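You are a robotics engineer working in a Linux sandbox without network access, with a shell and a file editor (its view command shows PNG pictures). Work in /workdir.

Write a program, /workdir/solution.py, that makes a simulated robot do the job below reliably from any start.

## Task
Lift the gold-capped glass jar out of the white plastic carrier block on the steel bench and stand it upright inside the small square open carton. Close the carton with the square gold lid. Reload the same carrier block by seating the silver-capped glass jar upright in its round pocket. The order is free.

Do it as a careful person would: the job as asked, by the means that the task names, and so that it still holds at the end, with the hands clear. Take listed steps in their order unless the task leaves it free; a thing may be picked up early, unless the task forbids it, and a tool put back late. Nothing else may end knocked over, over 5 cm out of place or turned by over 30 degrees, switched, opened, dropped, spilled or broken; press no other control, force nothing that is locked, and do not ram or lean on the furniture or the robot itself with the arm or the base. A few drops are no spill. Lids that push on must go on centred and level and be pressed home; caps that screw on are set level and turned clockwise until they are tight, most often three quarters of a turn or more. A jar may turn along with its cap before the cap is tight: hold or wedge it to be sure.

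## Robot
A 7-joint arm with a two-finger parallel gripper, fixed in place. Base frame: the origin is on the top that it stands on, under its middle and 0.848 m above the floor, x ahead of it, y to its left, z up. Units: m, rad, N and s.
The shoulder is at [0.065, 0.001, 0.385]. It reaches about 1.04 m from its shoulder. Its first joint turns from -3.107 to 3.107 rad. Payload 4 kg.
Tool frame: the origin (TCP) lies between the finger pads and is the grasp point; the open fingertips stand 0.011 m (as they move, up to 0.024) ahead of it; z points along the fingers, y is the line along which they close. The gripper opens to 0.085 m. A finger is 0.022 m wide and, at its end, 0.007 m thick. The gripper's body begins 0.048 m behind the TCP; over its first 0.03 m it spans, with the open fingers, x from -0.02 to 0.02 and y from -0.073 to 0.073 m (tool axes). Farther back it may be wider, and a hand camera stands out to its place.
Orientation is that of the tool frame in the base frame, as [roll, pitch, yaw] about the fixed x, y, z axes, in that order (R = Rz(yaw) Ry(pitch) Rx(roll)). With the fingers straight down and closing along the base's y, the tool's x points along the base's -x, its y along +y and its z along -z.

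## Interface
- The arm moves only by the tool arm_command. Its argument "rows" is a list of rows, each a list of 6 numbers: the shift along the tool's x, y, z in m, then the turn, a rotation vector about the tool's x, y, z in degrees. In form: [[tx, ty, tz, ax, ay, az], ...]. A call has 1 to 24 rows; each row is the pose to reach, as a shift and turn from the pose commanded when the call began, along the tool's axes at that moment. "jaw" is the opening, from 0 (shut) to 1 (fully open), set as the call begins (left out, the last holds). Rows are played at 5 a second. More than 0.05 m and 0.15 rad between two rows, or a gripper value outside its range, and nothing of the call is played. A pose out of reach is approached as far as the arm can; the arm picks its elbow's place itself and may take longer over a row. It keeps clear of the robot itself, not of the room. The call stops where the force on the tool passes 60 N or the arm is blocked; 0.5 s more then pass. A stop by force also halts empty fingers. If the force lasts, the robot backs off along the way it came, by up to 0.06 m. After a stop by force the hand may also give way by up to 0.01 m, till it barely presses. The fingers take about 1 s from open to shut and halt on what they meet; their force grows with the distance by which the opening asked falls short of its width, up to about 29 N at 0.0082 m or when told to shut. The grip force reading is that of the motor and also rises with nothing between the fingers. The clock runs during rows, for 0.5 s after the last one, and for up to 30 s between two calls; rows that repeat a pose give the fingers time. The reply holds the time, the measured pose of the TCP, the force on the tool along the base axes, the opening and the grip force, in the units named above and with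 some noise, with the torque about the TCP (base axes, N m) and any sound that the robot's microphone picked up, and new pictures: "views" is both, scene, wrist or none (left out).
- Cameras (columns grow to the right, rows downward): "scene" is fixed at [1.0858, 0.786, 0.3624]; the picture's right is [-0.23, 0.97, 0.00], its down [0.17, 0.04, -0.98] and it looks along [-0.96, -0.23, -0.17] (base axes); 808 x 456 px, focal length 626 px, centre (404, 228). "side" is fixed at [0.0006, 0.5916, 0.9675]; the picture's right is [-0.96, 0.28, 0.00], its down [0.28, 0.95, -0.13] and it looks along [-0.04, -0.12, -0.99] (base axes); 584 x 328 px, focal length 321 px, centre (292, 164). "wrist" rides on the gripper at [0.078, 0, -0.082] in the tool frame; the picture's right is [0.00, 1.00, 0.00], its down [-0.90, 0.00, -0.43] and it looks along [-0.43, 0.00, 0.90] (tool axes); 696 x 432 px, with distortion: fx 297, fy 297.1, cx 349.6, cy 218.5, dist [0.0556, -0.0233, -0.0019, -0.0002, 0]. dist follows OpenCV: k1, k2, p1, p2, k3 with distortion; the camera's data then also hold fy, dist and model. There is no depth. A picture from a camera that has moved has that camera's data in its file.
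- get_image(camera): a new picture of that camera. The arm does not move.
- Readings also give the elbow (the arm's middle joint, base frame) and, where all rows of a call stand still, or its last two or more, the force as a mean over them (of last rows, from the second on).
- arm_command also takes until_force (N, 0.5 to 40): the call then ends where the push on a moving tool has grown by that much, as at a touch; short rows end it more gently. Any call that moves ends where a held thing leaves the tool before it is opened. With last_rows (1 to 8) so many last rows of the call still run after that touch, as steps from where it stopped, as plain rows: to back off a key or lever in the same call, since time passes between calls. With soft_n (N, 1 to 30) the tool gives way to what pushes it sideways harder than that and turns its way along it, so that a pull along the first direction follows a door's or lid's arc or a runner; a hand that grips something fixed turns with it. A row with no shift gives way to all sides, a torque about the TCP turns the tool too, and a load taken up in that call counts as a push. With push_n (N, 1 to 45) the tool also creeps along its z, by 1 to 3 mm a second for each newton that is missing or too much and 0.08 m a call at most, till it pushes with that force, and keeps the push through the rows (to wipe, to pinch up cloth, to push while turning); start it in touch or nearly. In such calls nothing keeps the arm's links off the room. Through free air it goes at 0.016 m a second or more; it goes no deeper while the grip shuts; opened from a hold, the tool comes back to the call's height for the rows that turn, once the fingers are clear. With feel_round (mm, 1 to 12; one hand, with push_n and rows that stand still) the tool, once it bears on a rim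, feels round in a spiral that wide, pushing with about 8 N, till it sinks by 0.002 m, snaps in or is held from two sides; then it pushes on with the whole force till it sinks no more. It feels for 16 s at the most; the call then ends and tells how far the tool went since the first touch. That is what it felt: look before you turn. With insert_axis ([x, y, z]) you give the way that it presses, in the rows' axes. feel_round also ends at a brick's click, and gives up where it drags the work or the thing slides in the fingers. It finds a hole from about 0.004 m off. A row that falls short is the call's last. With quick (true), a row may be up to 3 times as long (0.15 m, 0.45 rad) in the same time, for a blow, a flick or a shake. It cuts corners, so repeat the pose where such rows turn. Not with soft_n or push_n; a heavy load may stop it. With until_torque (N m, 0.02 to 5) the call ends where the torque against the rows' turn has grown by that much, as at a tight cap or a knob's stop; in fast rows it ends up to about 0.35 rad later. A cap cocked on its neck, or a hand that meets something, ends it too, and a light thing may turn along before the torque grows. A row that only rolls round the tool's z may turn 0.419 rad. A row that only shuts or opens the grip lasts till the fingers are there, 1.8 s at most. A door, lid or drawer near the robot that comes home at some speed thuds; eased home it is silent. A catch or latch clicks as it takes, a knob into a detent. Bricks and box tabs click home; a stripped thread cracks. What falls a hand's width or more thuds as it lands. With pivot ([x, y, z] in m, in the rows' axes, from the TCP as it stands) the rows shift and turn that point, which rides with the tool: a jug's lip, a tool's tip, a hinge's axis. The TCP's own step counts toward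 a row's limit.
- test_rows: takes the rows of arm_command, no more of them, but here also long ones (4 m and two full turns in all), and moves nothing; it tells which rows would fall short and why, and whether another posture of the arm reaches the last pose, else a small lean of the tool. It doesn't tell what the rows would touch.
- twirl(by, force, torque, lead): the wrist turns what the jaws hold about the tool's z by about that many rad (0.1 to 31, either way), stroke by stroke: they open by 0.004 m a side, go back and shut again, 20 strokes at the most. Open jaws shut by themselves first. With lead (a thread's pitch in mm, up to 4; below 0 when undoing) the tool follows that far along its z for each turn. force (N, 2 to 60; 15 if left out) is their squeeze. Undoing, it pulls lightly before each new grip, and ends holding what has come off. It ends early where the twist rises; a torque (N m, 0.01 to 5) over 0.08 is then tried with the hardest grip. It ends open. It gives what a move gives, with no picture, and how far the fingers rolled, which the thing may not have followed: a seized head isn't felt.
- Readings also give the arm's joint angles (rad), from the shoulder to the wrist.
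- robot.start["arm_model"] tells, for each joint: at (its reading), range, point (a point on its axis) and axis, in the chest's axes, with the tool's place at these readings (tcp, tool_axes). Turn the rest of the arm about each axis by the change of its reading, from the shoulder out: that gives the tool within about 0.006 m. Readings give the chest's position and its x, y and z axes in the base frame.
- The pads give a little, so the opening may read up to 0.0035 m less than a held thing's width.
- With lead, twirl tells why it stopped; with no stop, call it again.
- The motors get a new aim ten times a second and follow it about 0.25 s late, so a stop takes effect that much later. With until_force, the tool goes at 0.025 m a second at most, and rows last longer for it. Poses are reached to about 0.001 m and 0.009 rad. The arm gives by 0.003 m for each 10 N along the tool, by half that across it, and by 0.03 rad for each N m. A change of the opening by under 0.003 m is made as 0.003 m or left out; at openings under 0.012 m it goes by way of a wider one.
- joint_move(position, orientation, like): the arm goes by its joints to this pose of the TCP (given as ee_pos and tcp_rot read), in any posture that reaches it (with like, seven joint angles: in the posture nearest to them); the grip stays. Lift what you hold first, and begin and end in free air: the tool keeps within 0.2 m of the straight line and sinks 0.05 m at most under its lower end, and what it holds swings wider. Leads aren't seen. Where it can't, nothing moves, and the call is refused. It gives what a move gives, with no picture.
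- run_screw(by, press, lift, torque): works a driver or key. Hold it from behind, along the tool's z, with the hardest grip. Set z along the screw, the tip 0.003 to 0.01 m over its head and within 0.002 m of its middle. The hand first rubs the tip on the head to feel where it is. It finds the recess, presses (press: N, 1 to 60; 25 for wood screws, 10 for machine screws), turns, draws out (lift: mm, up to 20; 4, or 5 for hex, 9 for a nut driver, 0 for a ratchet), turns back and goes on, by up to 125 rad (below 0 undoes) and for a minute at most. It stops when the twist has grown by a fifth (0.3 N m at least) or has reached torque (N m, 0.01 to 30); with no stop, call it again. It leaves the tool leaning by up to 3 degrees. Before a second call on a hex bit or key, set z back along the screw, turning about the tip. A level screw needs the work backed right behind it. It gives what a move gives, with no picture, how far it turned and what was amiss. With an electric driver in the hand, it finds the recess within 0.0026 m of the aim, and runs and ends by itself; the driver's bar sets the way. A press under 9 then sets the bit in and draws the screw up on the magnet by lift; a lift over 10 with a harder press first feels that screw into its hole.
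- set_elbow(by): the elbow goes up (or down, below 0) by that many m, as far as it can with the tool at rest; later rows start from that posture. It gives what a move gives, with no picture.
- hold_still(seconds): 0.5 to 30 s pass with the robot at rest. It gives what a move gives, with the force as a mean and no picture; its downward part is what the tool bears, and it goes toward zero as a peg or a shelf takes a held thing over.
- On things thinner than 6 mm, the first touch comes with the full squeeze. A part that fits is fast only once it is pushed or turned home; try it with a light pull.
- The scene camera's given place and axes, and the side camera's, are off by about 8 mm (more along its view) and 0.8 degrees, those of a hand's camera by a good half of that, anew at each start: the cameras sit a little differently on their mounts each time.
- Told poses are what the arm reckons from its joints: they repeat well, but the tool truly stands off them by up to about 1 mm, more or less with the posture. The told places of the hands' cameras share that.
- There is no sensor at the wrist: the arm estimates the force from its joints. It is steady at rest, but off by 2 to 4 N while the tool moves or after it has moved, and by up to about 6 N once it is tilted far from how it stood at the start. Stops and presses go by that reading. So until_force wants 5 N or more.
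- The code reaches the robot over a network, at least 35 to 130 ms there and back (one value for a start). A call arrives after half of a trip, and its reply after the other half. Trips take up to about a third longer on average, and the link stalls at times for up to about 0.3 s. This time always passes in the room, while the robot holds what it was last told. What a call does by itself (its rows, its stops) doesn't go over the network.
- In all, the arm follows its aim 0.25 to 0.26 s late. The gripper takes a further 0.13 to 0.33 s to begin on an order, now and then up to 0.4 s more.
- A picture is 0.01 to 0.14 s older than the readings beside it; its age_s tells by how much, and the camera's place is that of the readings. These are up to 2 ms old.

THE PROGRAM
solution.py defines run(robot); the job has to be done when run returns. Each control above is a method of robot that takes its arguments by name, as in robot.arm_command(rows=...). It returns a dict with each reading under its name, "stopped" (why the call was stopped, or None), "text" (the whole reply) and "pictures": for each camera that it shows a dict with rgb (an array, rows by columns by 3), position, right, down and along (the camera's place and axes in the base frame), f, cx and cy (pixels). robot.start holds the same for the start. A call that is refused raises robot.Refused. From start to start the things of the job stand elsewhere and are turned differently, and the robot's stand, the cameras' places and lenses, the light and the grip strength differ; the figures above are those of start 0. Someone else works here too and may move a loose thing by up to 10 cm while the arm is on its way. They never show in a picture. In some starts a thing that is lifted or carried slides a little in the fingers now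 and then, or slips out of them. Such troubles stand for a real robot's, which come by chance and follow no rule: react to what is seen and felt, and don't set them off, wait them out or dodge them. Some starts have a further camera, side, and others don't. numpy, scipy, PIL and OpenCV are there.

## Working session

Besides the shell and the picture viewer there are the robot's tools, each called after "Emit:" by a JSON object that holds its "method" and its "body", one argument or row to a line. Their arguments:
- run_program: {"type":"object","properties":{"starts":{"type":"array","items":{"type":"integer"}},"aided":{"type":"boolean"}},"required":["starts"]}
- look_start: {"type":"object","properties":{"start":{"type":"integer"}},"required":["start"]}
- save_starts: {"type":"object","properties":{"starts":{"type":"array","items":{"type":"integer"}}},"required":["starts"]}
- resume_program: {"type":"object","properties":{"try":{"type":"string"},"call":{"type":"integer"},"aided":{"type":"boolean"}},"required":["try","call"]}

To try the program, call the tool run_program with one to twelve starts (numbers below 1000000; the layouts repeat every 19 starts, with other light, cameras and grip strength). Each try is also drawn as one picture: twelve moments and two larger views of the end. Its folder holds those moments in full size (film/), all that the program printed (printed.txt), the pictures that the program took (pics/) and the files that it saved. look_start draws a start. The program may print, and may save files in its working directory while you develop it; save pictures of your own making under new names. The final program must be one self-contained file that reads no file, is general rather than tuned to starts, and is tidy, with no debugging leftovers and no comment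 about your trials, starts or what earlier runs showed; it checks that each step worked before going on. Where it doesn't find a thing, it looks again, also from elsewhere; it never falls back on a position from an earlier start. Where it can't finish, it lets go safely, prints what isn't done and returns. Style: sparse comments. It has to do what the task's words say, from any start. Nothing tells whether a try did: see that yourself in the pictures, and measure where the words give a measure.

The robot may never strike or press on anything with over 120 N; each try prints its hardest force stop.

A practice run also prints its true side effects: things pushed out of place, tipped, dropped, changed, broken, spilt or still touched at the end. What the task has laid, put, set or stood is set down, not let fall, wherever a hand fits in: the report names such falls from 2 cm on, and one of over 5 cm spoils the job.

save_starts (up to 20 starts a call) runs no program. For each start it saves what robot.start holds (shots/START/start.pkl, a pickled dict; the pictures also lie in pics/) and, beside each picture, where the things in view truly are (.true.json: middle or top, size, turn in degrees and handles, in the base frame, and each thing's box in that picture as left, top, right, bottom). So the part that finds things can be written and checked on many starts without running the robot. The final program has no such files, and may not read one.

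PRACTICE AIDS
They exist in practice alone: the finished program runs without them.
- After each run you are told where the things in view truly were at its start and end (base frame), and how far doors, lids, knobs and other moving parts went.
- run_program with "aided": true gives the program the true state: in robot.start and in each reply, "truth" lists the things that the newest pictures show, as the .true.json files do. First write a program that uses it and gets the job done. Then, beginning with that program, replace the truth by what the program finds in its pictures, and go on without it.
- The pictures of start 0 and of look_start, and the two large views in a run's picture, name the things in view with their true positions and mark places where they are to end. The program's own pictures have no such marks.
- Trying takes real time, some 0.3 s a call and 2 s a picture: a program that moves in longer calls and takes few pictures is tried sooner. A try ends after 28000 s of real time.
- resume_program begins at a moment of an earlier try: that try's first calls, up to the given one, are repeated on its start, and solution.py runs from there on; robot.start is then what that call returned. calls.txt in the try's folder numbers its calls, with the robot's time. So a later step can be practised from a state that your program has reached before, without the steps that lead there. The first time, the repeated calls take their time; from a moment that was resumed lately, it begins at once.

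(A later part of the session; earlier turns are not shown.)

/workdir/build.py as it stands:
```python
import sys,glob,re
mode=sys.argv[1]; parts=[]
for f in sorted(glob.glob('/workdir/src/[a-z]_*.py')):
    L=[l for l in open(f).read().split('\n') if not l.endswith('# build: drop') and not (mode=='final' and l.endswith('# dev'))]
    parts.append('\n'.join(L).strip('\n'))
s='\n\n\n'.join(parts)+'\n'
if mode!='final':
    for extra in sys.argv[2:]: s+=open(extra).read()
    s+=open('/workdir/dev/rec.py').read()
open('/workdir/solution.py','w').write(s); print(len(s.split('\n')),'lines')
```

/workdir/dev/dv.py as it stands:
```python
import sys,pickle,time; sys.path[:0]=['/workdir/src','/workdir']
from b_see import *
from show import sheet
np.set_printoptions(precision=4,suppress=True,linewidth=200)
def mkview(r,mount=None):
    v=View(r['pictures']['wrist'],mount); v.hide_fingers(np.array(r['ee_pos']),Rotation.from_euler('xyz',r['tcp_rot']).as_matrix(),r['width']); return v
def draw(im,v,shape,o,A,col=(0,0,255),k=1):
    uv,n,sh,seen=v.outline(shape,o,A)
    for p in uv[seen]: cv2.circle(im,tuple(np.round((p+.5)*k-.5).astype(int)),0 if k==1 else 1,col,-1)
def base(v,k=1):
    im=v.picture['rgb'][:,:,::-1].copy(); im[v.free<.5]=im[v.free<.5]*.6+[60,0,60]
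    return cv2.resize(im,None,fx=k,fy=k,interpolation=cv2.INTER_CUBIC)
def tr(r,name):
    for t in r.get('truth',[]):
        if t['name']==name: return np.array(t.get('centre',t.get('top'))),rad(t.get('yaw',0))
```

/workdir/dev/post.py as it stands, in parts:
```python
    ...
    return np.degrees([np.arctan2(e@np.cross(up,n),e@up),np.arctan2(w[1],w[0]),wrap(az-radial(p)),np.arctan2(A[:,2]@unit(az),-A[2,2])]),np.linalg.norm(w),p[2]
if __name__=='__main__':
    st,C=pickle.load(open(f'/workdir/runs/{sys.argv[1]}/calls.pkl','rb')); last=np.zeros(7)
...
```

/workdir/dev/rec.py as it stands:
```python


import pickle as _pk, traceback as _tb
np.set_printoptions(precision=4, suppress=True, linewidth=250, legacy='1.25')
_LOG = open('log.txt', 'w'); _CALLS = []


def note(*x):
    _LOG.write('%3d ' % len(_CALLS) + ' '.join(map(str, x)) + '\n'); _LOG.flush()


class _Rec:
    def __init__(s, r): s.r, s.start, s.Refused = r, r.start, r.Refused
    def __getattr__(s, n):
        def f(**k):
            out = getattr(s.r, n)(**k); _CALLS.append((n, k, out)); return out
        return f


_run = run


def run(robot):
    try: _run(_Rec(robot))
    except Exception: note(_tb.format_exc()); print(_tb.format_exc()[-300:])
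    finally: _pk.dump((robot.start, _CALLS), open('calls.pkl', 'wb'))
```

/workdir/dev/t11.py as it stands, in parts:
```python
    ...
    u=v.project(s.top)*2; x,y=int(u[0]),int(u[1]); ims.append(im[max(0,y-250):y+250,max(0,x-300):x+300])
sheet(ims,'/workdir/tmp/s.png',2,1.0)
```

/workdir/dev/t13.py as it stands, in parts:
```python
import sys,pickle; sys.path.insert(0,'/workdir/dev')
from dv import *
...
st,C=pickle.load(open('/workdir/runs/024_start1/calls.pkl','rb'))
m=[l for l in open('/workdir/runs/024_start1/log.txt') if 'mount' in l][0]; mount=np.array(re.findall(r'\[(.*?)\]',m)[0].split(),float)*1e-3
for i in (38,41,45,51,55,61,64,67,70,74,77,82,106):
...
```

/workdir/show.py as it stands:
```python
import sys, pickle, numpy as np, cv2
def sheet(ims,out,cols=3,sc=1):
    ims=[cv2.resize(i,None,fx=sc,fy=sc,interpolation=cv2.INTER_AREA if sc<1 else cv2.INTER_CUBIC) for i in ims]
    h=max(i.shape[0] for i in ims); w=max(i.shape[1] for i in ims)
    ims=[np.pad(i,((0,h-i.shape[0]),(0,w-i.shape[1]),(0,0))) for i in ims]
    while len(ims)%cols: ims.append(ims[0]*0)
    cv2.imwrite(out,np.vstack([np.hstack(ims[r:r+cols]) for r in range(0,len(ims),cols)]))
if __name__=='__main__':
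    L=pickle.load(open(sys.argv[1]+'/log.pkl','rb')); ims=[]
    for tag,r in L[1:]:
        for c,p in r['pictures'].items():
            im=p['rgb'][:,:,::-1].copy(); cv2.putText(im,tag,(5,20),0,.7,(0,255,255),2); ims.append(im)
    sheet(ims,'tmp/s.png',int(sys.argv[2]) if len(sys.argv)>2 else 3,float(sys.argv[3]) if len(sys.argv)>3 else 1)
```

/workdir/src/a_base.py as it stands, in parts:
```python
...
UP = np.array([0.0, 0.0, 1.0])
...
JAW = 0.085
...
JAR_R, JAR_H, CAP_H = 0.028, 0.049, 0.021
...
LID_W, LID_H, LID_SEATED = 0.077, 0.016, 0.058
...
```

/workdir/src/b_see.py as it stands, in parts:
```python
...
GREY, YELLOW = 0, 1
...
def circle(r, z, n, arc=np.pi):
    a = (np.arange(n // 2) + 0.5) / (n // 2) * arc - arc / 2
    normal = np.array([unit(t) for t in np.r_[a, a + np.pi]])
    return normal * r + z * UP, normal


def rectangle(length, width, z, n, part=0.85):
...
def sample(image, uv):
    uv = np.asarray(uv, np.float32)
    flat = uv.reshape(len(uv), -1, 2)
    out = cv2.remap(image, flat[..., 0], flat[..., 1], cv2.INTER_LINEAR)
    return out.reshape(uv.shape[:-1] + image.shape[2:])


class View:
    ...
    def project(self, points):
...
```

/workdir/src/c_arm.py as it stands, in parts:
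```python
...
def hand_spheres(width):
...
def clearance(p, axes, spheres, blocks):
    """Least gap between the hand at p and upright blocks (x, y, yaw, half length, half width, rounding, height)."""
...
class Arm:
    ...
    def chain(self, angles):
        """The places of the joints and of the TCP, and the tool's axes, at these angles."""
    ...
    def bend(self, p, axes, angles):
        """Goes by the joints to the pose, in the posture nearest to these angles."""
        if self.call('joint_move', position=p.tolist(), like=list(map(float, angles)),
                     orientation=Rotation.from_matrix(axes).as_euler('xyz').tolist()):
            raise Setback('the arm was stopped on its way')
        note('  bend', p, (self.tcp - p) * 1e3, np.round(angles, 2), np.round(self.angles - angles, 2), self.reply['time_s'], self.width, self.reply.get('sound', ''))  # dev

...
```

```bash
cd /workdir && cat > dev/x_a.py <<'E'


def run(robot):
    import pickle
    st, C = pickle.load(open('/workdir/runs/024_start1/calls.pkl', 'rb'))
    r = robot.joint_move(**C[64][1]); print(r['time_s'], r['joint angles'], r['stopped'], r.get('sound'))
    r = robot.arm_command(rows=[[0] * 6])
    print([(t['name'], t.get('centre')) for t in r['truth'] if 'silver' in t['name'] or 'carton' in t['name']])
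E
python3 build.py dev dev/x_a.py
```

```text
1074 lines
```

Emit:
{"method": "resume_program", "body": {
  "try": "024_start1",
  "call": 64,
  "aided": true
}}

```text
start 1: the program ran to its end; ended at 144 s after 2 calls; force stops 0; side effects: none; picture: runs/025_start1/film.png
truly, at the start (base frame, m): gold-capped cream jar middle [0.025, 0.5, 0.083], turned -90.0 degrees; gift box top [0.04, 0.854, 0.003], turned -143.0 degrees; carton lid middle [0.14, 0.664, 0.008], turned -15.0 degrees; jar carton middle [0.04, 0.854, 0.027], turned -143.0 degrees; silver-capped cream jar middle [0.21, 0.54, 0.021], turned -90.0 degrees; puck top [0.025, 0.5, 0.062], turned -90.0 degrees; jar cap middle [0.025, 0.5, 0.1], turned -90.0 degrees; jar puck middle [0.025, 0.5, 0.044], turned -90.0 degrees; jar cap middle [0.21, 0.54, 0.038], turned -90.0 degrees
truly, at the end (base frame, m): gift box top [0.04, 0.854, 0.003], turned -143.0 degrees; carton lid middle [0.175, 0.621, 0.008], turned -16.0 degrees; jar carton middle [0.04, 0.854, 0.027], turned -143.0 degrees; silver-capped cream jar middle [0.191, 0.543, 0.021], turned -80.0 degrees; puck top [0.026, 0.5, 0.062], turned -90.0 degrees; jar cap middle [0.191, 0.543, 0.038], turned -80.0 degrees; jar puck middle [0.026, 0.5, 0.044], turned -90.0 degrees; inner plug middle [0.364, 0.607, 0.007], turned -90.0 degrees; inner plug middle [0.364, 0.672, 0.007], turned -90.0 degrees; inner plug middle [0.364, 0.543, 0.007], turned -90.0 degrees; inner plug middle [0.364, 0.736, 0.007], turned -90.0 degrees; closure tray middle [0.4, 0.64, 0.006], turned -90.0 degrees; packing drawer middle [0.052, 0.52, -0.11], slid to 0.0 (shut 0.0, open 0.34); jar cap middle [0.435, 0.607, 0.015], turned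 -90.0 degrees; jar cap middle [0.435, 0.672, 0.015], turned -90.0 degrees; jar cap middle [0.035, 0.855, 0.042], turned -93.0 degrees
truly, parts that move: press lever turns from 0 (shut) to 90 (open) degrees: -0 at the start, -0 to -0 on the way, -0 at the end; press ram slides from 0 (shut) to 56 (open) mm: -0 at the start, -0 to -0 on the way, -0 at the end; packing drawer slides from 0 (shut) to 340 (open) mm: 0 at the start, 0 to 0 on the way, 0 at the end; seals drawer slides from 0 (shut) to 340 (open) mm: 0 at the start, 0 to 0 on the way, 0 at the end; check scale tare button slides from 0 (shut) to 2 (open) mm: -0 at the start, -0 to -0 on the way, -0 at the end; outfeed start button slides from 0 (shut) to 3 (open) mm: -0 at the start, -0 to -0 on the way, -0 at the end; capper button slides from 0 (shut) to 3 (open) mm: -0 at the start, -0 to -0 on the way, -0 at the end; outfeed stop button slides from 0 (shut) to 3 (open) mm: -0 at the start, -0 to -0 on the way, -0 at the end
143.5 [1.592, 1.367, -0.298, 0.759, -2.213, -1.473, 0.85] None None
[('carton lid', [0.175, 0.621, 0.008]), ('jar carton', [0.04, 0.854, 0.027]), ('silver-capped cream jar', [0.191, 0.543, 0.021])]
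```

```bash
cd /workdir && cat > dev/x_a.py <<'E'


def run(robot):
    import pickle
    st, C = pickle.load(open('/workdir/runs/024_start1/calls.pkl', 'rb'))
    class R: start = st
    arm = Arm(R); arm.robot = robot; arm.reply = robot.start
    for q in np.linspace(arm.angles, C[64][1]['like'], 7)[1:]:
        p, A = arm.chain(q); arm.bend(p[-1], A, q)
        r = robot.arm_command(rows=[[0] * 6], views='scene')
        note([(t['name'], t.get('centre')) for t in r['truth'] if 'silver' in t['name']], clearance(arm.tcp, arm.axes, hand_spheres(JAW), [(0.21,0.54,0,0,0,JAR_R,JAR_H)]))
E
python3 build.py dev dev/x_a.py
```

```text
1077 lines
```

Emit:
{"method": "resume_program", "body": {
  "try": "024_start1",
  "call": 64,
  "aided": true
}}

```text
start 1: the program ran to its end; ended at 152 s after 12 calls; force stops 0; side effects: none; picture: runs/026_start1/film.png
truly, at the start (base frame, m): gold-capped cream jar middle [0.025, 0.5, 0.083], turned -90.0 degrees; gift box top [0.04, 0.854, 0.003], turned -143.0 degrees; carton lid middle [0.14, 0.664, 0.008], turned -15.0 degrees; jar carton middle [0.04, 0.854, 0.027], turned -143.0 degrees; silver-capped cream jar middle [0.21, 0.54, 0.021], turned -90.0 degrees; puck top [0.025, 0.5, 0.062], turned -90.0 degrees; jar cap middle [0.025, 0.5, 0.1], turned -90.0 degrees; jar puck middle [0.025, 0.5, 0.044], turned -90.0 degrees; jar cap middle [0.21, 0.54, 0.038], turned -90.0 degrees
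truly, at the end (base frame, m): gift box top [0.04, 0.854, 0.003], turned -143.0 degrees; carton lid middle [0.175, 0.621, 0.008], turned -16.0 degrees; jar carton middle [0.04, 0.854, 0.027], turned -143.0 degrees; silver-capped cream jar middle [0.21, 0.54, 0.021], turned -90.0 degrees; puck top [0.026, 0.5, 0.062], turned -90.0 degrees; jar cap middle [0.21, 0.54, 0.038], turned -90.0 degrees; jar puck middle [0.026, 0.5, 0.044], turned -90.0 degrees; inner plug middle [0.364, 0.607, 0.007], turned -90.0 degrees; inner plug middle [0.364, 0.672, 0.007], turned -90.0 degrees; inner plug middle [0.364, 0.543, 0.007], turned -90.0 degrees; inner plug middle [0.364, 0.736, 0.007], turned -90.0 degrees; closure tray middle [0.4, 0.64, 0.006], turned -90.0 degrees; packing drawer middle [0.052, 0.52, -0.11], slid to 0.0 (shut 0.0, open 0.34); jar cap middle [0.435, 0.607, 0.015], turned -90.0 degrees; jar cap middle [0.435, 0.672, 0.015], turned -90.0 degrees; jar cap middle [0.035, 0.855, 0.042], turned -93.0 degrees
truly, parts that move: packing drawer slides from 0 (shut) to 340 (open) mm: 0 at the start, 0 to 0 on the way, 0 at the end
```

```bash
cd /workdir && cat runs/026_start1/log.txt | cut -c1-220
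```

```text
  1   bend [0.1458 0.7171 0.2572] [0.1548 0.5029 0.2012] [ 1.61  0.78  0.05  1.78 -0.65 -0.48  0.25] [ 0.01  0.    0.02 -0.    0.01  0.   -0.02] 138.1 0.0851 
  2 [('silver-capped cream jar', [0.21, 0.54, 0.021])] 0.22199727042272624
  3   bend [0.1795 0.7673 0.2774] [-0.3057  0.4875  0.2839] [ 1.61  0.9  -0.02  1.57 -0.97 -0.68  0.37] [ 0.    0.    0.    0.    0.   -0.   -0.01] 140.7 0.0851 
  4 [('silver-capped cream jar', [0.21, 0.54, 0.021])] 0.24690716586291042
  5   bend [0.2173 0.7735 0.2661] [ 0.3256  0.2486 -0.1718] [ 1.6   1.02 -0.09  1.37 -1.28 -0.87  0.49] [-0.  0. -0.  0.  0. -0. -0.] 143.3 0.0851 
  6 [('silver-capped cream jar', [0.21, 0.54, 0.021])] 0.2331013250141977
  7   bend [0.2394 0.7423 0.22  ] [ 0.1655  0.3898 -0.1802] [ 1.6   1.13 -0.16  1.17 -1.59 -1.07  0.61] [-0.    0.   -0.01 -0.    0.01 -0.01 -0.  ] 145.9 0.0851 
  8 [('silver-capped cream jar', [0.21, 0.54, 0.021])] 0.18154240444311423
  9   bend [0.2275 0.6862 0.1507] [-0.4716 -0.1982 -0.3941] [ 1.6   1.25 -0.22  0.97 -1.9  -1.27  0.73] [-0.02  0.01 -0.04 -0.01  0.04 -0.03 -0.01] 148.6 0.0851 
 10 [('silver-capped cream jar', [0.21, 0.54, 0.021])] 0.1072205268165722
 11   bend [0.1735 0.6209 0.0808] [-0.5938 -0.5308 -0.1955] [ 1.59  1.36 -0.29  0.77 -2.22 -1.47  0.85] [-0.   -0.   -0.01  0.    0.01 -0.   -0.01] 151.3 0.0851 
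 12 [('silver-capped cream jar', [0.21, 0.54, 0.021])] 0.03500928954536622
```

```bash
cd /workdir
cat dev/x_drop.py | head -70; grep -h -E "SAMPLE|END" runs/023_start118/log.txt; python3 - <<'E'
import pickle
st,C=pickle.load(open('/workdir/runs/023_start118/calls.pkl','rb'))
print(st['arm_model']['range']); print([i+1 for i,c in enumerate(C) if c[2].get('pictures')]); print(C[-1][2]['truth'][:3] if 'truth' in C[-1][2] else None)
E
```

```text
def _work(self):
    arm = self.arm
    rng = np.random.default_rng(int(abs(arm.tcp).sum() * 1e5)); U = rng.uniform
    self.discover()
    known = {}
    def truth(name):
        T = arm.reply['truth']
        return next((np.array(t['centre']) for t in T if t['name'] == name), None)
    def record(thing, name, guess):
        self.held = None; arm.jaw(JAW); arm.stay(6)
        arm.move(arm.pose.raised_to(.25)); note('SAMPLE', name); self.survey(self.bearing)
        c = truth(name)
        if c is None:
            caps = [np.array(t['centre']) for t in arm.reply['truth'] if t['name'] == 'jar cap']
            caps = [p for p in caps if all(apart(p, t.top) > .02 for t in (self.gold, self.silver) if t is not thing and t.top is not None)]
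            if not caps: thing.top = None; return
            c = min(caps, key=lambda p: apart(p, guess))
        aim = c + rng.normal(0, .006, 3)
        for swing, tilt in ((0, 15), (45, 45), (-45, 45)):
            for t in rad(np.arange(tilt, 66, 5)):
                A = frame(radial(aim) + rad(swing), t); p = aim - A @ [.078 - .24 * .26, 0, .97 * .26 - .083]
                if strain(p, A) < .5: break
            try: self.travel(Pose(p, radial(aim) + rad(swing), t).raised_to(.15)); self.look()
            except Setback: pass
        note('END', name, c)
        thing.top = at(c, c[2] + .03); thing.z = thing.top[2]
    def drop(thing, name, over, bottom, lean):
        pose = self.held.pose_for(at(over, bottom + .049), arm.pose.az)
        t = pose.tilt + lean if pose.tilt + lean < rad(72) else max(pose.tilt - lean, rad(-25))
        try:
            self.travel(pose.shifted(.01 * UP)); c = at(over, bottom + .03); A = frame(pose.az, t)
            arm.move(Pose(c - A @ ((c - pose.p) @ pose.axes), pose.az, t), step=.02)
        except Setback as e: note('setback', e)
        record(thing, name, over)
    def off(r): return r * unit(U(0, 7))
    for thing, name in ((self.gold, 'gold-capped cream jar'), (self.silver, 'silver-capped cream jar'), (self.lid, 'carton lid')):
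        home = thing.top
        try: self.pick(thing, self.carrier if thing is self.silver else self.carton, .07)
        except Setback as e:
            note('setback', e); record(thing, name, home); continue
        k = rng.integers(3)
        if thing is self.gold:
            self.carrier.shape = EMPTY_CARRIER
            if k < 2: drop(thing, name, home + off(U(.003, .02)), U(.09, .11), rad(U(0, 20)))
            else: drop(thing, name, self.carton.top + off(U(.005, .025)), U(.06, .08), rad(U(0, 20)))
        elif thing is self.silver: drop(thing, name, home + off(U(0, .04)), U(.02, .09), rad(U(30, 70)))
        elif k < 2: drop(thing, name, self.carton.top + off(U(.005, .04)), U(.03, .05), rad(U(0, 10)))
        else: drop(thing, name, home, U(.06, .1), rad(U(50, 70)))
Job.work = _work
 33 SAMPLE gold-capped cream jar
 48 END gold-capped cream jar [ 0.55  -0.026  0.093]
 66 SAMPLE silver-capped cream jar
 91 SAMPLE carton lid
107 END carton lid [0.825 0.032 0.062]
[[-3.05433, 3.05433], [-2.19911, 2.19911], [-3.05433, 3.05433], [0.03491, 2.53073], [-3.05433, 3.05433], [-2.04204, 2.04204], [-3.05433, 3.05433]]
[4, 6, 8, 10, 12, 14, 16, 19, 21, 25, 27, 36, 38, 40, 42, 44, 52, 54, 58, 60, 69, 71, 73, 76, 78, 82, 85, 94, 96, 98, 100, 107]
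[{'name': 'gold-capped cream jar', 'centre': [0.55, -0.026, 0.093], 'size': [0.054, 0.054, 0.041], 'yaw': 173.0, 'tilt': 34, 'foot_top_z': [0.055, 0.132]}, {'name': 'gift box', 'top': [0.833, 0.026, 0.003], 'size': [0.062, 0.062], 'yaw': 46.0}, {'name': 'carton lid', 'centre': [0.825, 0.032, 0.062], 'size': [0.077, 0.077, 0.016], 'yaw': 80.0, 'tilt': 0, 'foot_top_z': [0.054, 0.07]}]
```

```bash
cd /workdir && cat > dev/mkset.py <<'E'
import sys,pickle,glob,re; sys.path.insert(0,'/workdir/dev')
from dv import *
S=[]
for d in sorted(glob.glob('/workdir/runs/023_*')):
    st,C=pickle.load(open(d+'/calls.pkl','rb')); L=open(d+'/log.txt').read().split('\n')
    m=[l for l in L if ' mount ' in l][0]; mount=np.array(re.findall(r'\[(.*?)\]',m)[0].split(),float)*1e-3
    pics=[i+1 for i,c in enumerate(C) if c[2].get('pictures')]; ref=pics[:3]
    for k,l in enumerate(L):
        if ' SAMPLE ' in l:
            a=int(l.split()[0]); name=l.split('SAMPLE ')[1]
            nxt=next((x for x in L[k+1:] if ' END ' in x or ' SAMPLE ' in x),'')
            wide=[i for i in pics if i>a][:3]
            if ' END ' in nxt:
                b=int(nxt.split()[0]); close=[i for i in pics if wide[-1]<i<=b]
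                T=[t for i in close+wide for t in C[i-1][2]['truth']]; c=np.array(re.findall(r'\[(.*?)\]',nxt)[0].split(),float)
                body=next((t for t in T if t['name']==name),None); cap=min((t for t in T if t['name']=='jar cap'),key=lambda t:np.linalg.norm(t['centre']-c))
                S.append(dict(run=d[-3:],name=name,mount=mount,ref=[C[i-1][2] for i in ref],wide=[C[i-1][2] for i in wide],close=[C[i-1][2] for i in close],body=body,cap=cap,first=[C[i-1][2] for i in pics[:3]]))
                print(len(S)-1,d[-3:],name[:6],len(close),body and (body['centre'],body.get('tilt')),(cap['centre'],cap.get('tilt')) if 'jar' in name else '')
            else: print('lost',d[-3:],name)
            ref=wide
pickle.dump(S,open('/workdir/tmp/fallen.pkl','wb'))
ims=[]
for k,s in enumerate(S):
    if 'jar' not in s['name']: continue
    for r in s['close'][:2]:
        v=mkview(r,s['mount']); u=v.project(np.array(s['cap']['centre'])); im=cv2.getRectSubPix(r['pictures']['wrist']['rgb'][:,:,::-1].copy(),(130,130),tuple(u)); im=cv2.resize(im,None,fx=1.5,fy=1.5,interpolation=cv2.INTER_CUBIC); cv2.putText(im,str(k),(3,18),0,.6,(0,0,255),2); ims.append(im)
sheet(ims,'/workdir/tmp/s.png',8,1)
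E
python3 dev/mkset.py
```

```text
0 114 gold-c 2 ([0.024, 0.502, 0.087], 13) ([0.023, 0.505, 0.104], 13)
1 114 silver 3 ([0.227, 0.54, 0.021], 0) ([0.227, 0.54, 0.038], 0)
2 114 carton 2 ([0.038, 0.761, 0.008], 0) 
3 116 gold-c 2 ([0.026, 0.5, 0.094], 35) ([0.034, 0.505, 0.108], 35)
4 116 silver 3 ([0.199, 0.526, 0.021], 0) ([0.199, 0.526, 0.038], 0)
5 116 carton 1 ([0.185, 0.756, 0.008], 0) 
6 117 gold-c 2 ([0.027, 0.5, 0.092], 23) ([0.033, 0.5, 0.108], 23)
7 117 silver 3 ([0.244, 0.52, 0.021], 0) ([0.244, 0.52, 0.038], 0)
8 118 gold-c 2 ([0.55, -0.026, 0.093], 34) ([0.544, -0.033, 0.108], 34)
lost 118 silver-capped cream jar
9 118 carton 2 ([0.825, 0.032, 0.062], 0) 
lost 119 gold-capped cream jar
10 119 silver 2 ([0.187, 0.642, 0.027], 88) ([0.187, 0.66, 0.028], 88)
11 119 carton 2 ([0.036, 0.787, 0.04], 38) 
12 121 gold-c 3 ([0.044, 0.572, 0.024], 0) ([0.044, 0.572, 0.042], 0)
13 121 silver 1 ([0.211, 0.599, 0.027], 87) ([0.219, 0.615, 0.028], 87)
14 121 carton 2 ([0.027, 0.568, 0.062], 0) 
15 123 gold-c 2 ([0.028, 0.499, 0.083], 0) ([0.028, 0.499, 0.1], 0)
lost 123 silver-capped cream jar
16 124 gold-c 3 ([-0.013, 0.617, 0.057], 42) ([-0.002, 0.619, 0.07], 42)
17 124 silver 3 ([0.172, 0.512, 0.021], 0) ([0.172, 0.512, 0.038], 0)
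18 124 carton 2 ([0.211, 0.643, 0.008], 0) 
19 125 gold-c 2 ([0.023, 0.5, 0.094], 35) ([0.014, 0.504, 0.109], 35)
20 125 silver 3 ([0.206, 0.492, 0.027], 88) ([0.201, 0.475, 0.028], 88)
21 125 carton 3 ([0.119, 0.82, 0.04], 38) 
22 129 gold-c 2 ([0.013, 0.797, 0.056], 40) ([0.009, 0.786, 0.07], 40)
```

View /workdir/tmp/s.png

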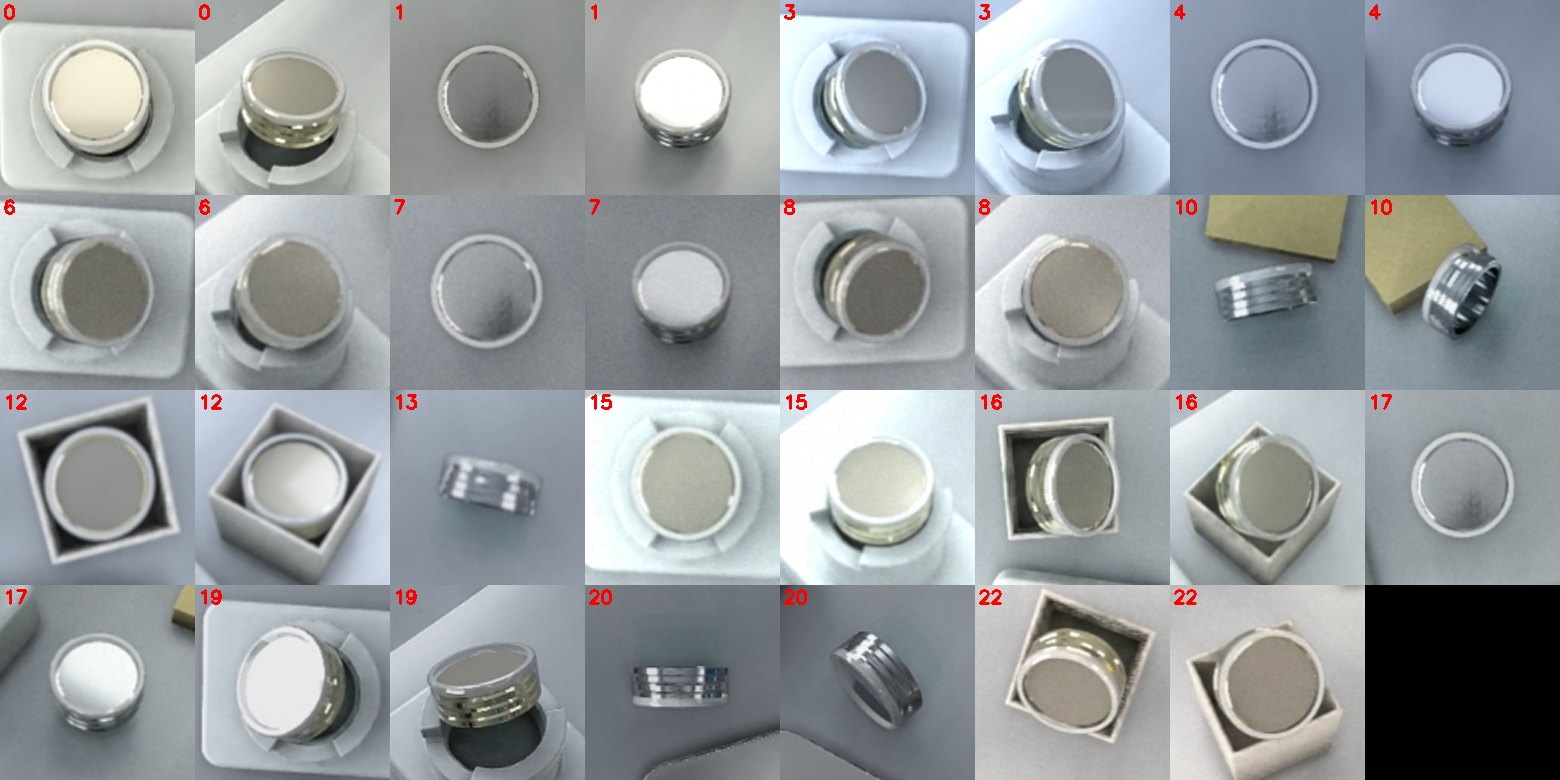

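```bash
cd /workdir && cp -r src tmp/src_v1 && cat > dev/solid.py <<'E'
import sys; sys.path.insert(0,'/workdir/dev')
from dv import *


class Solid:
    def __init__(self, channel, hull, *groups):
        self.channel, self.hull = channel, hull
        parts = [np.broadcast_arrays(*g[:4], np.array([g[4]] * 3)) for g in groups]
        self.points, self.tangents, self.one, self.other, crease = (np.float32(np.vstack(p)) for p in zip(*parts))
        self.crease = crease[:, 0] > 0
        self.middle = hull.mean(0)

    def score(self, views, fields, origins, axes):
        back = np.float32(axes).swapaxes(1, 2)
        points = np.float32(origins)[:, None] + self.points @ back
        total = weight = 0
        for view, field in zip(views, fields):
            ray = np.float32((view.eye - origins)[:, None] @ axes) - self.points
            one, other = np.sum(ray * self.one, 2) > 0, np.sum(ray * self.other, 2) > 0
            uv = view.project(points)
            along = (view.project(points + 0.001 * self.tangents @ back) - uv) @ [1, 1j]
            seen = sample(field, uv)
            w = ((one ^ other) | (one & self.crease)) * seen[..., 2] * np.abs(along)
            total = total - np.sum(w * np.real(seen[..., :2] @ [1, -1j] * along ** 2) / (np.abs(along) ** 2 + 1e-9), 1)
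            weight = weight + w.sum(1)
        return total / (weight + 5)


def jar_solid(n=28):
    rim, out = circle(0.0277, 0, n)
    round_ = np.cross(UP, out)
    half = np.tan(np.pi / n) * round_
    return Solid(GREY, np.vstack([rim, rim - JAR_H * UP]),
                 (rim, round_, out, UP, True), (0.0245 * out, round_, UP, UP, True),
                 (rim - 0.004 * UP, round_, out, out, True), (rim - CAP_H * UP, round_, out, -UP, True),
                 *[(rim - z * UP, UP, out + half, out - half, False) for z in (0.004, 0.0105, 0.017)])


def lid_solid():
    rim, out = rectangle(LID_W, LID_W, 0, 28, 0.88)
    round_ = np.cross(UP, out)
    corners = (out + round_)[::7] * LID_W / 2
    return Solid(YELLOW, np.vstack([corners, corners - LID_H * UP]),
                 (rim, round_, out, UP, False), (rim - LID_H * UP, round_, out, -UP, False),
                 *[(corners - z * UP, UP, out[::7], round_[::7], False) for z in (0.005, 0.011)])


def field(view, channel, blur):
    g = view.slopes[..., 2 * channel:2 * channel + 2] @ [1, 1j]
    f = g * g / (np.abs(g) ** 2 + 2)
    return np.dstack([cv2.GaussianBlur(np.float32(part), (0, 0), blur) for part in (f.real, f.imag)] + [view.free])


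def locate(solid, views, around, spread, n=20000, verbose=False):
    rng = np.random.default_rng(0)
    axes = Rotation.random(n, random_state=0)
    middles = around + spread * rng.uniform(-1, 1, (n, 3))
    for step, keep in zip(0.004 * 0.72 ** np.arange(9), (300, 150, 100, 60, 40, 20, 20, 10, 1)):
        fields = [field(v, solid.channel, 0.5 + 500 * step) for v in views]
        M = axes.as_matrix()
        tops = middles - M @ solid.middle
        score = np.concatenate([solid.score(views, fields, tops[k:k + 1000], M[k:k + 1000]) for k in range(0, len(M), 1000)])
        score -= 20 * np.maximum(-0.002 - tops[:, 2] - (M[:, 2] @ solid.hull.T).min(1), 0)
        best = np.argsort(-score)[:keep]
        if verbose: print(step, score[best[:3]], middles[best[0]])
        pick = np.resize(best, 2500)
        shake = step * rng.normal(size=(len(pick), 6)) * (np.arange(len(pick)) >= keep)[:, None]
        middles, axes = middles[pick] + shake[:, :3] * .6, Rotation.from_rotvec(shake[:, 3:] * 25) * axes[pick]
    return tops[best[0]], M[best[0]], score[best[0]]


if __name__ == '__main__':
    S = pickle.load(open('/workdir/tmp/fallen.pkl', 'rb')); J, L = jar_solid(), lid_solid(); rng = np.random.default_rng(1)
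    for k, s in enumerate(S):
        views = [mkview(r, s['mount']) for r in s['close'] + s['wide'][:max(0, 3 - len(s['close']))]]
        jar = 'jar' in s['name']; so = J if jar else L; c = np.array(s['body']['centre']); t0 = time.time()
        top, A, sc = locate(so, views, c + rng.uniform(-.012, .012, 3), np.array([.025, .025, .025]))
        if jar:
            cap = np.array(s['cap']['centre']); a = (cap - c) / np.linalg.norm(cap - c); e = top - .0105 * A[:, 2] - cap; ang = np.degrees(np.arccos(A[:, 2] @ a))
        else: e = top - .008 * A[:, 2] - c; ang = 0
        print(k, s['name'][:6], len(s['close']), 'score %.2f' % sc, (e * 1e3).round(1), 'ang %.0f' % ang, 'tilt %.0f' % np.degrees(np.arccos(A[2, 2])), s['body']['tilt'], '%.1fs' % (time.time() - t0))
E
python3 dev/solid.py
```

```text
0 gold-c 2 score 0.73 [ 0.4 -0.8 -0.4] ang 6 tilt 16 13 6.0s
1 silver 3 score 0.79 [ 0.5 -0.6 -0.8] ang 1 tilt 1 0 6.0s
2 carton 2 score 0.90 [ 0.7 -0.6  0.2] ang 0 tilt 2 0 2.1s
3 gold-c 2 score 0.73 [-0.9  0.1  1.4] ang 3 tilt 37 35 4.8s
4 silver 3 score 0.84 [-0.9  0.6  0.8] ang 3 tilt 3 0 4.6s
5 carton 1 score 0.88 [-1.5  0.8  2.3] ang 0 tilt 4 0 1.5s
6 gold-c 2 score 0.75 [ -1.7  -0.2 -10.8] ang 165 tilt 163 23 5.1s
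7 silver 3 score 0.82 [ 0.1 -0.4  0.2] ang 3 tilt 3 0 5.0s
8 gold-c 2 score 0.74 [  5.9   2.6 -17.1] ang 165 tilt 163 34 5.2s
9 carton 2 score 0.87 [1.3 0.1 0. ] ang 0 tilt 2 0 1.9s
10 silver 2 score 0.59 [-1.  -1.1 -0.4] ang 1 tilt 88 88 5.9s
11 carton 2 score 0.88 [-0.4 -0.2 -0.3] ang 0 tilt 141 38 1.8s
12 gold-c 3 score 0.81 [ 1.1  1.4 -0.9] ang 3 tilt 3 0 5.3s
13 silver 1 score 0.45 [ -1.7 -11.9  -9.6] ang 82 tilt 168 87 5.0s
14 carton 2 score 0.85 [ 2.5 -0.1  4.3] ang 0 tilt 5 0 1.7s
15 gold-c 2 score 0.76 [ 3.   1.  -4.5] ang 172 tilt 172 0 4.8s
16 gold-c 3 score 0.72 [ 1.   0.3 -0.8] ang 2 tilt 43 42 5.3s
17 silver 3 score 0.79 [ 0.4 -0.2  0.1] ang 3 tilt 3 0 6.5s
18 carton 2 score 0.89 [ 0.7 -0.2  0.7] ang 0 tilt 179 0 2.2s
19 gold-c 2 score 0.68 [-1.  -1.3 -0.4] ang 2 tilt 34 35 6.6s
20 silver 3 score 0.66 [-1.2 -0.6  1.2] ang 1 tilt 88 88 6.2s
21 carton 3 score 0.90 [-1.2 -0.5 -0.1] ang 0 tilt 38 38 2.2s
22 gold-c 2 score 0.79 [-0.  -0.4 -1.1] ang 3 tilt 42 40 6.3s
```

```bash
cd /workdir && python3 - <<'E'
s=open('dev/solid.py').read()
s=s.replace("self.middle = hull.mean(0)","self.middle = (self.points.max(0) + self.points.min(0)) / 2")
s=s.replace("        return total / (weight + 5)","        return total, weight")
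a=s.index('def locate'); b=s.index("if __name__")
s=s[:a]+'''BASE = float(sys.argv[1]) if len(sys.argv) > 1 else .3


def anneal(solid, views, middles, turns, steps):
    rng = np.random.default_rng(0)
    for step in steps:
        fields = [field(v, solid.channel, 0.5 + 500 * step) for v in views]
        axes = turns.as_matrix()
        tops = middles - axes @ solid.middle
        total, weight = np.hstack([solid.score(views, fields, tops[k:k + 500], axes[k:k + 500]) for k in range(0, len(axes), 500)])
        merit = total - BASE * (0.5 + 500 * step) ** -.7 * .8 * weight - 20 * weight * np.maximum(-0.002 - tops[:, 2] - (axes[:, 2] @ solid.hull.T).min(1), 0)
        best = np.argsort(-merit)[:int(4 + 1.2e7 * step ** 2)]
        pick = np.resize(best, 1500)
        shake = step * rng.normal(size=(len(pick), 6)) * (np.arange(len(pick)) >= len(best))[:, None]
        middles, turns = middles[pick] + 0.5 * shake[:, :3], Rotation.from_rotvec(25 * shake[:, 3:]) * turns[pick]
    k = best[0]
    return merit[k], total[k] / (weight[k] + 5), tops[k], axes[k]


def locate(solid, views, around, spread, n=20000):
    rng = np.random.default_rng(0)
    steps = 0.004 * 0.75 ** np.arange(10)
    first = anneal(solid, views, around + spread * rng.uniform(-1, 1, (n, 3)), Rotation.random(n, random_state=0), steps)
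    top, axes = first[2:]
    middles = top + axes @ solid.middle + np.outer(np.linspace(-0.022, 0.022, 200), axes[:, 2])
    second = anneal(solid, views, middles, Rotation.from_matrix([axes * [1, -1, -1]] * 200), steps[2:])
    print('   %.1f %.1f' % (first[0], second[0]), end=' ')
    merit, score, top, axes = max(first, second, key=lambda r: r[0])
    return top, axes, score


'''+s[b:]
s=s.replace("        views = [mkview","        if len(sys.argv) > 2 and 'jar' not in s['name']: continue\n        views = [mkview")
open('dev/solid.py','w').write(s)
E
python3 dev/solid.py .35 j
```

```text
   90.1 65.5 0 gold-c 2 score 0.73 [-0.  -0.7 -0.9] ang 6 tilt 16 13 6.4s
   109.7 66.9 1 silver 3 score 0.79 [ 0.6 -0.6 -0.7] ang 2 tilt 2 0 5.5s
   88.0 54.5 3 gold-c 2 score 0.72 [-1.   0.1  1.6] ang 2 tilt 35 35 5.7s
   129.5 78.2 4 silver 3 score 0.82 [-0.8  0.2  1.5] ang 6 tilt 6 0 5.3s
   86.0 58.6 6 gold-c 2 score 0.70 [-0.7 -1.  -1.4] ang 4 tilt 18 23 4.8s
   126.5 78.9 7 silver 3 score 0.81 [ 0.5 -0.8  1.1] ang 6 tilt 6 0 5.0s
   84.6 56.0 8 gold-c 2 score 0.72 [ 3.2  0.4 -1.5] ang 9 tilt 41 34 4.8s
   30.1 29.5 10 silver 2 score 0.53 [-1.2 -0.9 -1. ] ang 178 tilt 91 88 4.9s
   128.0 80.3 12 gold-c 3 score 0.81 [-0.   1.4 -1.5] ang 8 tilt 8 0 4.8s
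   9.3 -1.5 13 silver 1 score 0.45 [ -1.9 -11.8  -8.6] ang 82 tilt 169 87 4.9s
   87.5 63.6 15 gold-c 2 score 0.72 [ 3.5  0.9 -1.8] ang 9 tilt 9 0 4.8s
   94.9 52.4 16 gold-c 3 score 0.72 [ 1.   0.2 -0.6] ang 2 tilt 42 42 4.9s
   110.4 67.6 17 silver 3 score 0.78 [ 0.6 -0.6  1.2] ang 6 tilt 6 0 5.5s
   73.6 52.0 19 gold-c 2 score 0.67 [-1.  -1.4 -0.4] ang 2 tilt 34 35 7.0s
   58.6 33.8 20 silver 3 score 0.66 [-1.4 -0.7  1.6] ang 1 tilt 88 88 5.3s
   105.6 64.3 22 gold-c 2 score 0.78 [ 0.1 -0.5 -1. ] ang 2 tilt 41 40 4.9s
```

```bash
cd /workdir && python3 - <<'E'
import sys; sys.path.insert(0,'dev'); sys.argv=['x']
from solid import *
S=pickle.load(open('tmp/fallen.pkl','rb')); ims=[]
for k in (10,20,13,16):
    s=S[k]
    for r in s['close']:
        v=mkview(r,s['mount']); u=v.project(np.array(s['cap']['centre'])); im=cv2.getRectSubPix(r['pictures']['wrist']['rgb'][:,:,::-1].copy(),(100,100),tuple(u)); ims.append(cv2.resize(im,None,fx=3,fy=3,interpolation=cv2.INTER_CUBIC))
st,C=pickle.load(open('runs/014_start5/calls.pkl','rb'))
for i,c in enumerate(C):
    if c[2].get('pictures') and 'truth' in c[2]:
        T=[t for t in c[2]['truth'] if t['name']=='jar cap' and t.get('tilt',0)>120]
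        if T and c[2]['width']>.08:
            v=mkview(c[2]); p=np.array(T[0]['centre']); d=np.linalg.norm(p-v.eye); print(i+1,T[0],round(d,2))
            if d>.16: n=int(26/d); im=cv2.getRectSubPix(c[2]['pictures']['wrist']['rgb'][:,:,::-1].copy(),(n,n),tuple(v.project(p))); ims.append(cv2.resize(im,(300,300),interpolation=cv2.INTER_CUBIC))
sheet(ims[:15],'tmp/s.png',5,1)
E
```

```text
(no output)
```

View /workdir/tmp/s.png

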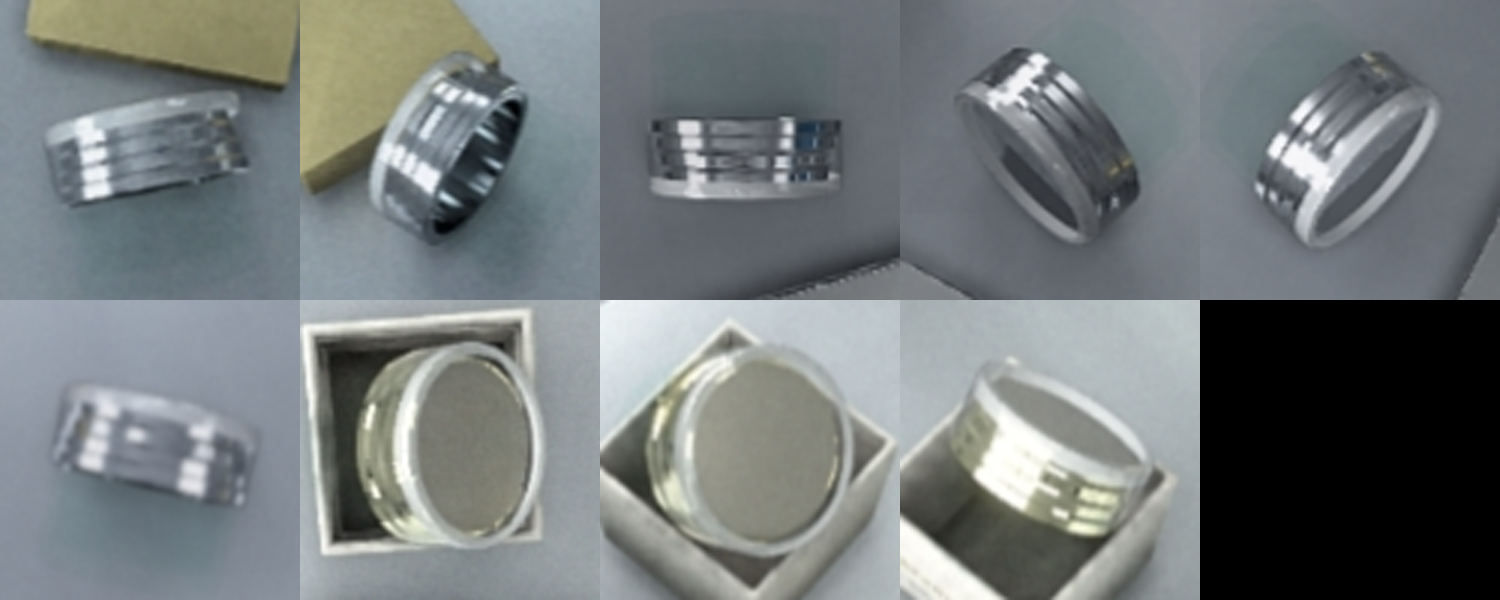

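```bash
cd /workdir && cat > dev/solid.py <<'E'
import sys; sys.path.insert(0,'/workdir/dev')
from dv import *
CREASE, CONTOUR, PLAIN = range(3)


class Solid:
    def __init__(self, channel, hull, *groups):
        self.channel, self.hull = channel, hull
        parts = [np.broadcast_arrays(*g[:4], [g[4]]) for g in groups]
        points, tangents, one, other, kind = (np.float32(np.vstack(p)) for p in zip(*parts))
        self.parts = np.array([points, tangents, one, other]); self.kind = kind[:, 0]
        self.middle = (points.max(0) + points.min(0)) / 2

    def lines(self, view, tops, axes, plain=False):
        pick = (self.kind == PLAIN) == plain
        points, tangents, one, other = self.parts[:, pick]
        back = np.float32(axes).swapaxes(1, 2)
        ray = np.float32((view.eye - tops)[:, None] @ axes) - points
        one, other = np.sum(ray * one, 2) > 0, np.sum(ray * other, 2) > 0
        places = np.float32(tops)[:, None] + points @ back
        uv = view.project(places)
        along = (view.project(places + 0.001 * tangents @ back) - uv) @ [1, 1j] + 1e-9
        shown = (one ^ other) | (one & (self.kind[pick] != CONTOUR))
        return uv, along / np.abs(along), shown * sample(view.free, uv) * np.abs(along)

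    def score(self, views, fields, tops, axes):
        total = weight = 0
        for view, field in zip(views, fields):
            uv, along, w = self.lines(view, tops, axes)
            total = total - np.sum(w * np.real(sample(field, uv) @ [1, -1j] * along ** 2), 1)
            weight = weight + w.sum(1)
        return total / (weight + 5) - 20 * np.maximum(-0.002 - tops[:, 2] - (axes[:, 2] @ self.hull.T).min(1), 0)

    def plainness(self, views, tops, axes):
        total = weight = 0
        for view in views:
            uv, along, w = self.lines(view, tops, axes, True)
            slope = np.abs(np.real(sample(view.slopes, uv)[..., :2] @ [1, -1j] * along))
            total = total + np.sum(w * np.minimum(slope, 6), 1)
            weight = weight + w.sum(1)
        return total / (weight + 1e-6), weight


def jar_solid(n=24, r0=.0276, r1=.0245, r2=.028, r3=.025, zb=.004, h=CAP_H):
    out = circle(1, 0, n)[1]
    round_ = np.cross(UP, out)
    half = np.tan(np.pi / n) * round_
    return Solid(GREY, np.vstack([JAR_R * out, JAR_R * out - JAR_H * UP]),
                 (r0 * out, round_, out, UP, CREASE), (r1 * out, round_, UP, UP, CREASE),
                 (r2 * out - zb * UP, round_, out, out, CREASE),
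                 (r2 * out - h * UP, round_, out, -UP, CREASE), (r3 * out - h * UP, round_, -UP, -UP, CREASE),
                 *[(r2 * out - z * UP, UP, out + half, out - half, CONTOUR) for z in (0.004, 0.0105, 0.017)],
                 (r0 * out - 0.002 * UP, round_, out, out, PLAIN), (0.018 * out, round_, UP, UP, PLAIN))


def lid_solid():
    rim, out = rectangle(LID_W, LID_W, 0, 28, 0.88)
    round_ = np.cross(UP, out)
    corners = (out + round_)[::7] * LID_W / 2
    return Solid(YELLOW, np.vstack([corners, corners - LID_H * UP]),
                 (rim, round_, out, UP, CONTOUR), (rim - LID_H * UP, round_, out, -UP, CONTOUR),
                 *[(corners - z * UP, UP, out[::7], round_[::7], CONTOUR) for z in (0.005, 0.011)],
                 *[(rim * k, out, UP, UP, PLAIN) for k in (0.8, 0.88)])


def field(view, channel, blur):
    g = view.slopes[..., 2 * channel:2 * channel + 2] @ [1, 1j]
    f = g * g / (np.abs(g) ** 2 + 2)
    return cv2.GaussianBlur(np.float32(np.dstack([f.real, f.imag])), (0, 0), blur)


def anneal(solid, views, middles, turns, steps):
    rng = np.random.default_rng(0)
    for step in steps:
        fields = [field(v, solid.channel, 0.5 + 500 * step) for v in views]
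        axes = turns.as_matrix()
        tops = middles - axes @ solid.middle
        merit = np.hstack([solid.score(views, fields, tops[k:k + 500], axes[k:k + 500]) for k in range(0, len(axes), 500)])
        best = np.argsort(-merit)[:int(4 + 1.2e7 * step ** 2)]
        pick = np.resize(best, 1500)
        shake = step * rng.normal(size=(len(pick), 6)) * (np.arange(len(pick)) >= len(best))[:, None]
        middles, turns = middles[pick] + 0.5 * shake[:, :3], Rotation.from_rotvec(30 * shake[:, 3:]) * turns[pick]
    k = best[0]
    return merit[k], tops[k], axes[k]


def locate(solid, views, around, spread, n=20000):
    rng = np.random.default_rng(0)
    steps = 0.004 * 0.75 ** np.arange(10)
    first = anneal(solid, views, around + spread * rng.uniform(-1, 1, (n, 3)), Rotation.random(n, random_state=0), steps)
    top, axes = first[1:]
    middles = top + axes @ solid.middle + np.outer(np.linspace(-0.022, 0.022, 200), axes[:, 2])
    second = anneal(solid, views, middles, Rotation.from_matrix([axes * [1, -1, -1]] * 200), steps[2:])
    return first, second


if __name__ == '__main__':
    S = pickle.load(open('/workdir/tmp/fallen.pkl', 'rb')); J, L = jar_solid(), lid_solid(); rng = np.random.default_rng(1)
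    for k, s in enumerate(S):
        views = [mkview(r, s['mount']) for r in s['close'] + s['wide'][:max(0, 3 - len(s['close']))]]
        jar = 'jar' in s['name']; so = J if jar else L; c = np.array(s['body']['centre']); t0 = time.time(); o = []
        for sc, top, A in locate(so, views, c + rng.uniform(-.012, .012, 3), np.array([.025, .025, .025])):
            if jar:
                cap = np.array(s['cap']['centre']); a = (cap - c) / np.linalg.norm(cap - c); e = top - .0105 * A[:, 2] - cap; ang = np.degrees(np.arccos(A[:, 2] @ a))
            else: e = top - .008 * A[:, 2] - c; ang = np.degrees(np.arccos(A[2, 2]))
            p, w = so.plainness(views, top[None], A[None])
            o.append((ang, '%.2f e %4.1f ang %3.0f rough %.1f/%3.0f' % (sc, np.linalg.norm(e) * 1e3, ang, p[0], w[0])))
        print(k, s['name'][:6], len(s['close']), s['body']['tilt'], ' | '.join(x[1] for x in sorted(o)))
E
python3 dev/solid.py
```

```text
0 gold-c 2 13 0.72 e  5.3 ang   6 rough 0.8/102 | 0.74 e  5.2 ang 172 rough 2.2/ 30
1 silver 3 0 0.79 e  1.0 ang   2 rough 0.4/105 | 0.78 e  1.9 ang 178 rough 1.5/ 22
2 carton 2 0 0.90 e  1.0 ang   2 rough 0.3/150 | 0.90 e  1.1 ang 178 rough 0.0/  0
3 gold-c 2 35 0.73 e  1.4 ang   2 rough 0.6/ 99 | 0.72 e  1.5 ang 179 rough 1.8/ 30
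4 silver 3 0 0.83 e  1.4 ang   3 rough 0.4/110 | 0.80 e  3.3 ang 170 rough 1.4/ 30
5 carton 1 0 0.88 e  3.0 ang   3 rough 0.3/130 | 0.88 e  3.2 ang 176 rough 0.0/  0
6 gold-c 2 23 0.69 e  2.1 ang   2 rough 0.7/107 | 0.71 e  1.2 ang 178 rough 1.8/ 31
7 silver 3 0 0.82 e  0.8 ang   3 rough 0.6/111 | 0.80 e  1.1 ang 178 rough 1.6/ 23
8 gold-c 2 34 0.74 e  2.2 ang   6 rough 0.6/ 91 | 0.74 e  5.3 ang 175 rough 2.1/ 19
9 carton 2 0 0.87 e  1.3 ang   2 rough 0.4/162 | 0.87 e  1.3 ang 178 rough 0.0/  0
10 silver 2 88 0.59 e  2.0 ang   1 rough 2.0/ 23 | 0.53 e  1.5 ang 178 rough 3.4/ 67
11 carton 2 38 0.88 e  0.6 ang  39 rough 0.6/134 | 0.88 e  0.5 ang 141 rough 0.0/  0
12 gold-c 3 0 0.81 e  1.3 ang   0 rough 0.4/112 | 0.79 e  1.4 ang 178 rough 2.6/ 24
13 silver 1 87 0.46 e  4.5 ang   2 rough 1.4/ 18 | 0.43 e  4.3 ang 174 rough 3.6/ 27
14 carton 2 0 0.85 e  4.8 ang   4 rough 0.3/172 | 0.85 e  4.9 ang 176 rough 0.0/  0
15 gold-c 2 0 0.71 e  4.3 ang   8 rough 0.5/104 | 0.72 e  5.0 ang 174 rough 1.1/ 25
16 gold-c 3 42 0.73 e  1.1 ang   3 rough 0.7/107 | 0.70 e  2.3 ang 174 rough 2.0/ 33
17 silver 3 0 0.79 e  0.8 ang   2 rough 0.6/106 | 0.79 e  4.0 ang 173 rough 1.3/ 27
18 carton 2 0 0.89 e  1.0 ang   2 rough 0.4/151 | 0.89 e  1.0 ang 178 rough 0.0/  0
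19 gold-c 2 35 0.68 e  2.4 ang   3 rough 0.6/ 95 | 0.71 e  2.0 ang 179 rough 2.1/ 30
20 silver 3 88 0.66 e  1.4 ang   1 rough 1.8/ 67 | 0.60 e  2.1 ang 179 rough 3.3/ 47
21 carton 3 38 0.90 e  1.2 ang  38 rough 0.4/168 | 0.90 e  1.2 ang 142 rough 0.0/  0
22 gold-c 2 40 0.78 e  1.3 ang   3 rough 0.4/102 | 0.77 e  2.6 ang 175 rough 1.5/ 30
```

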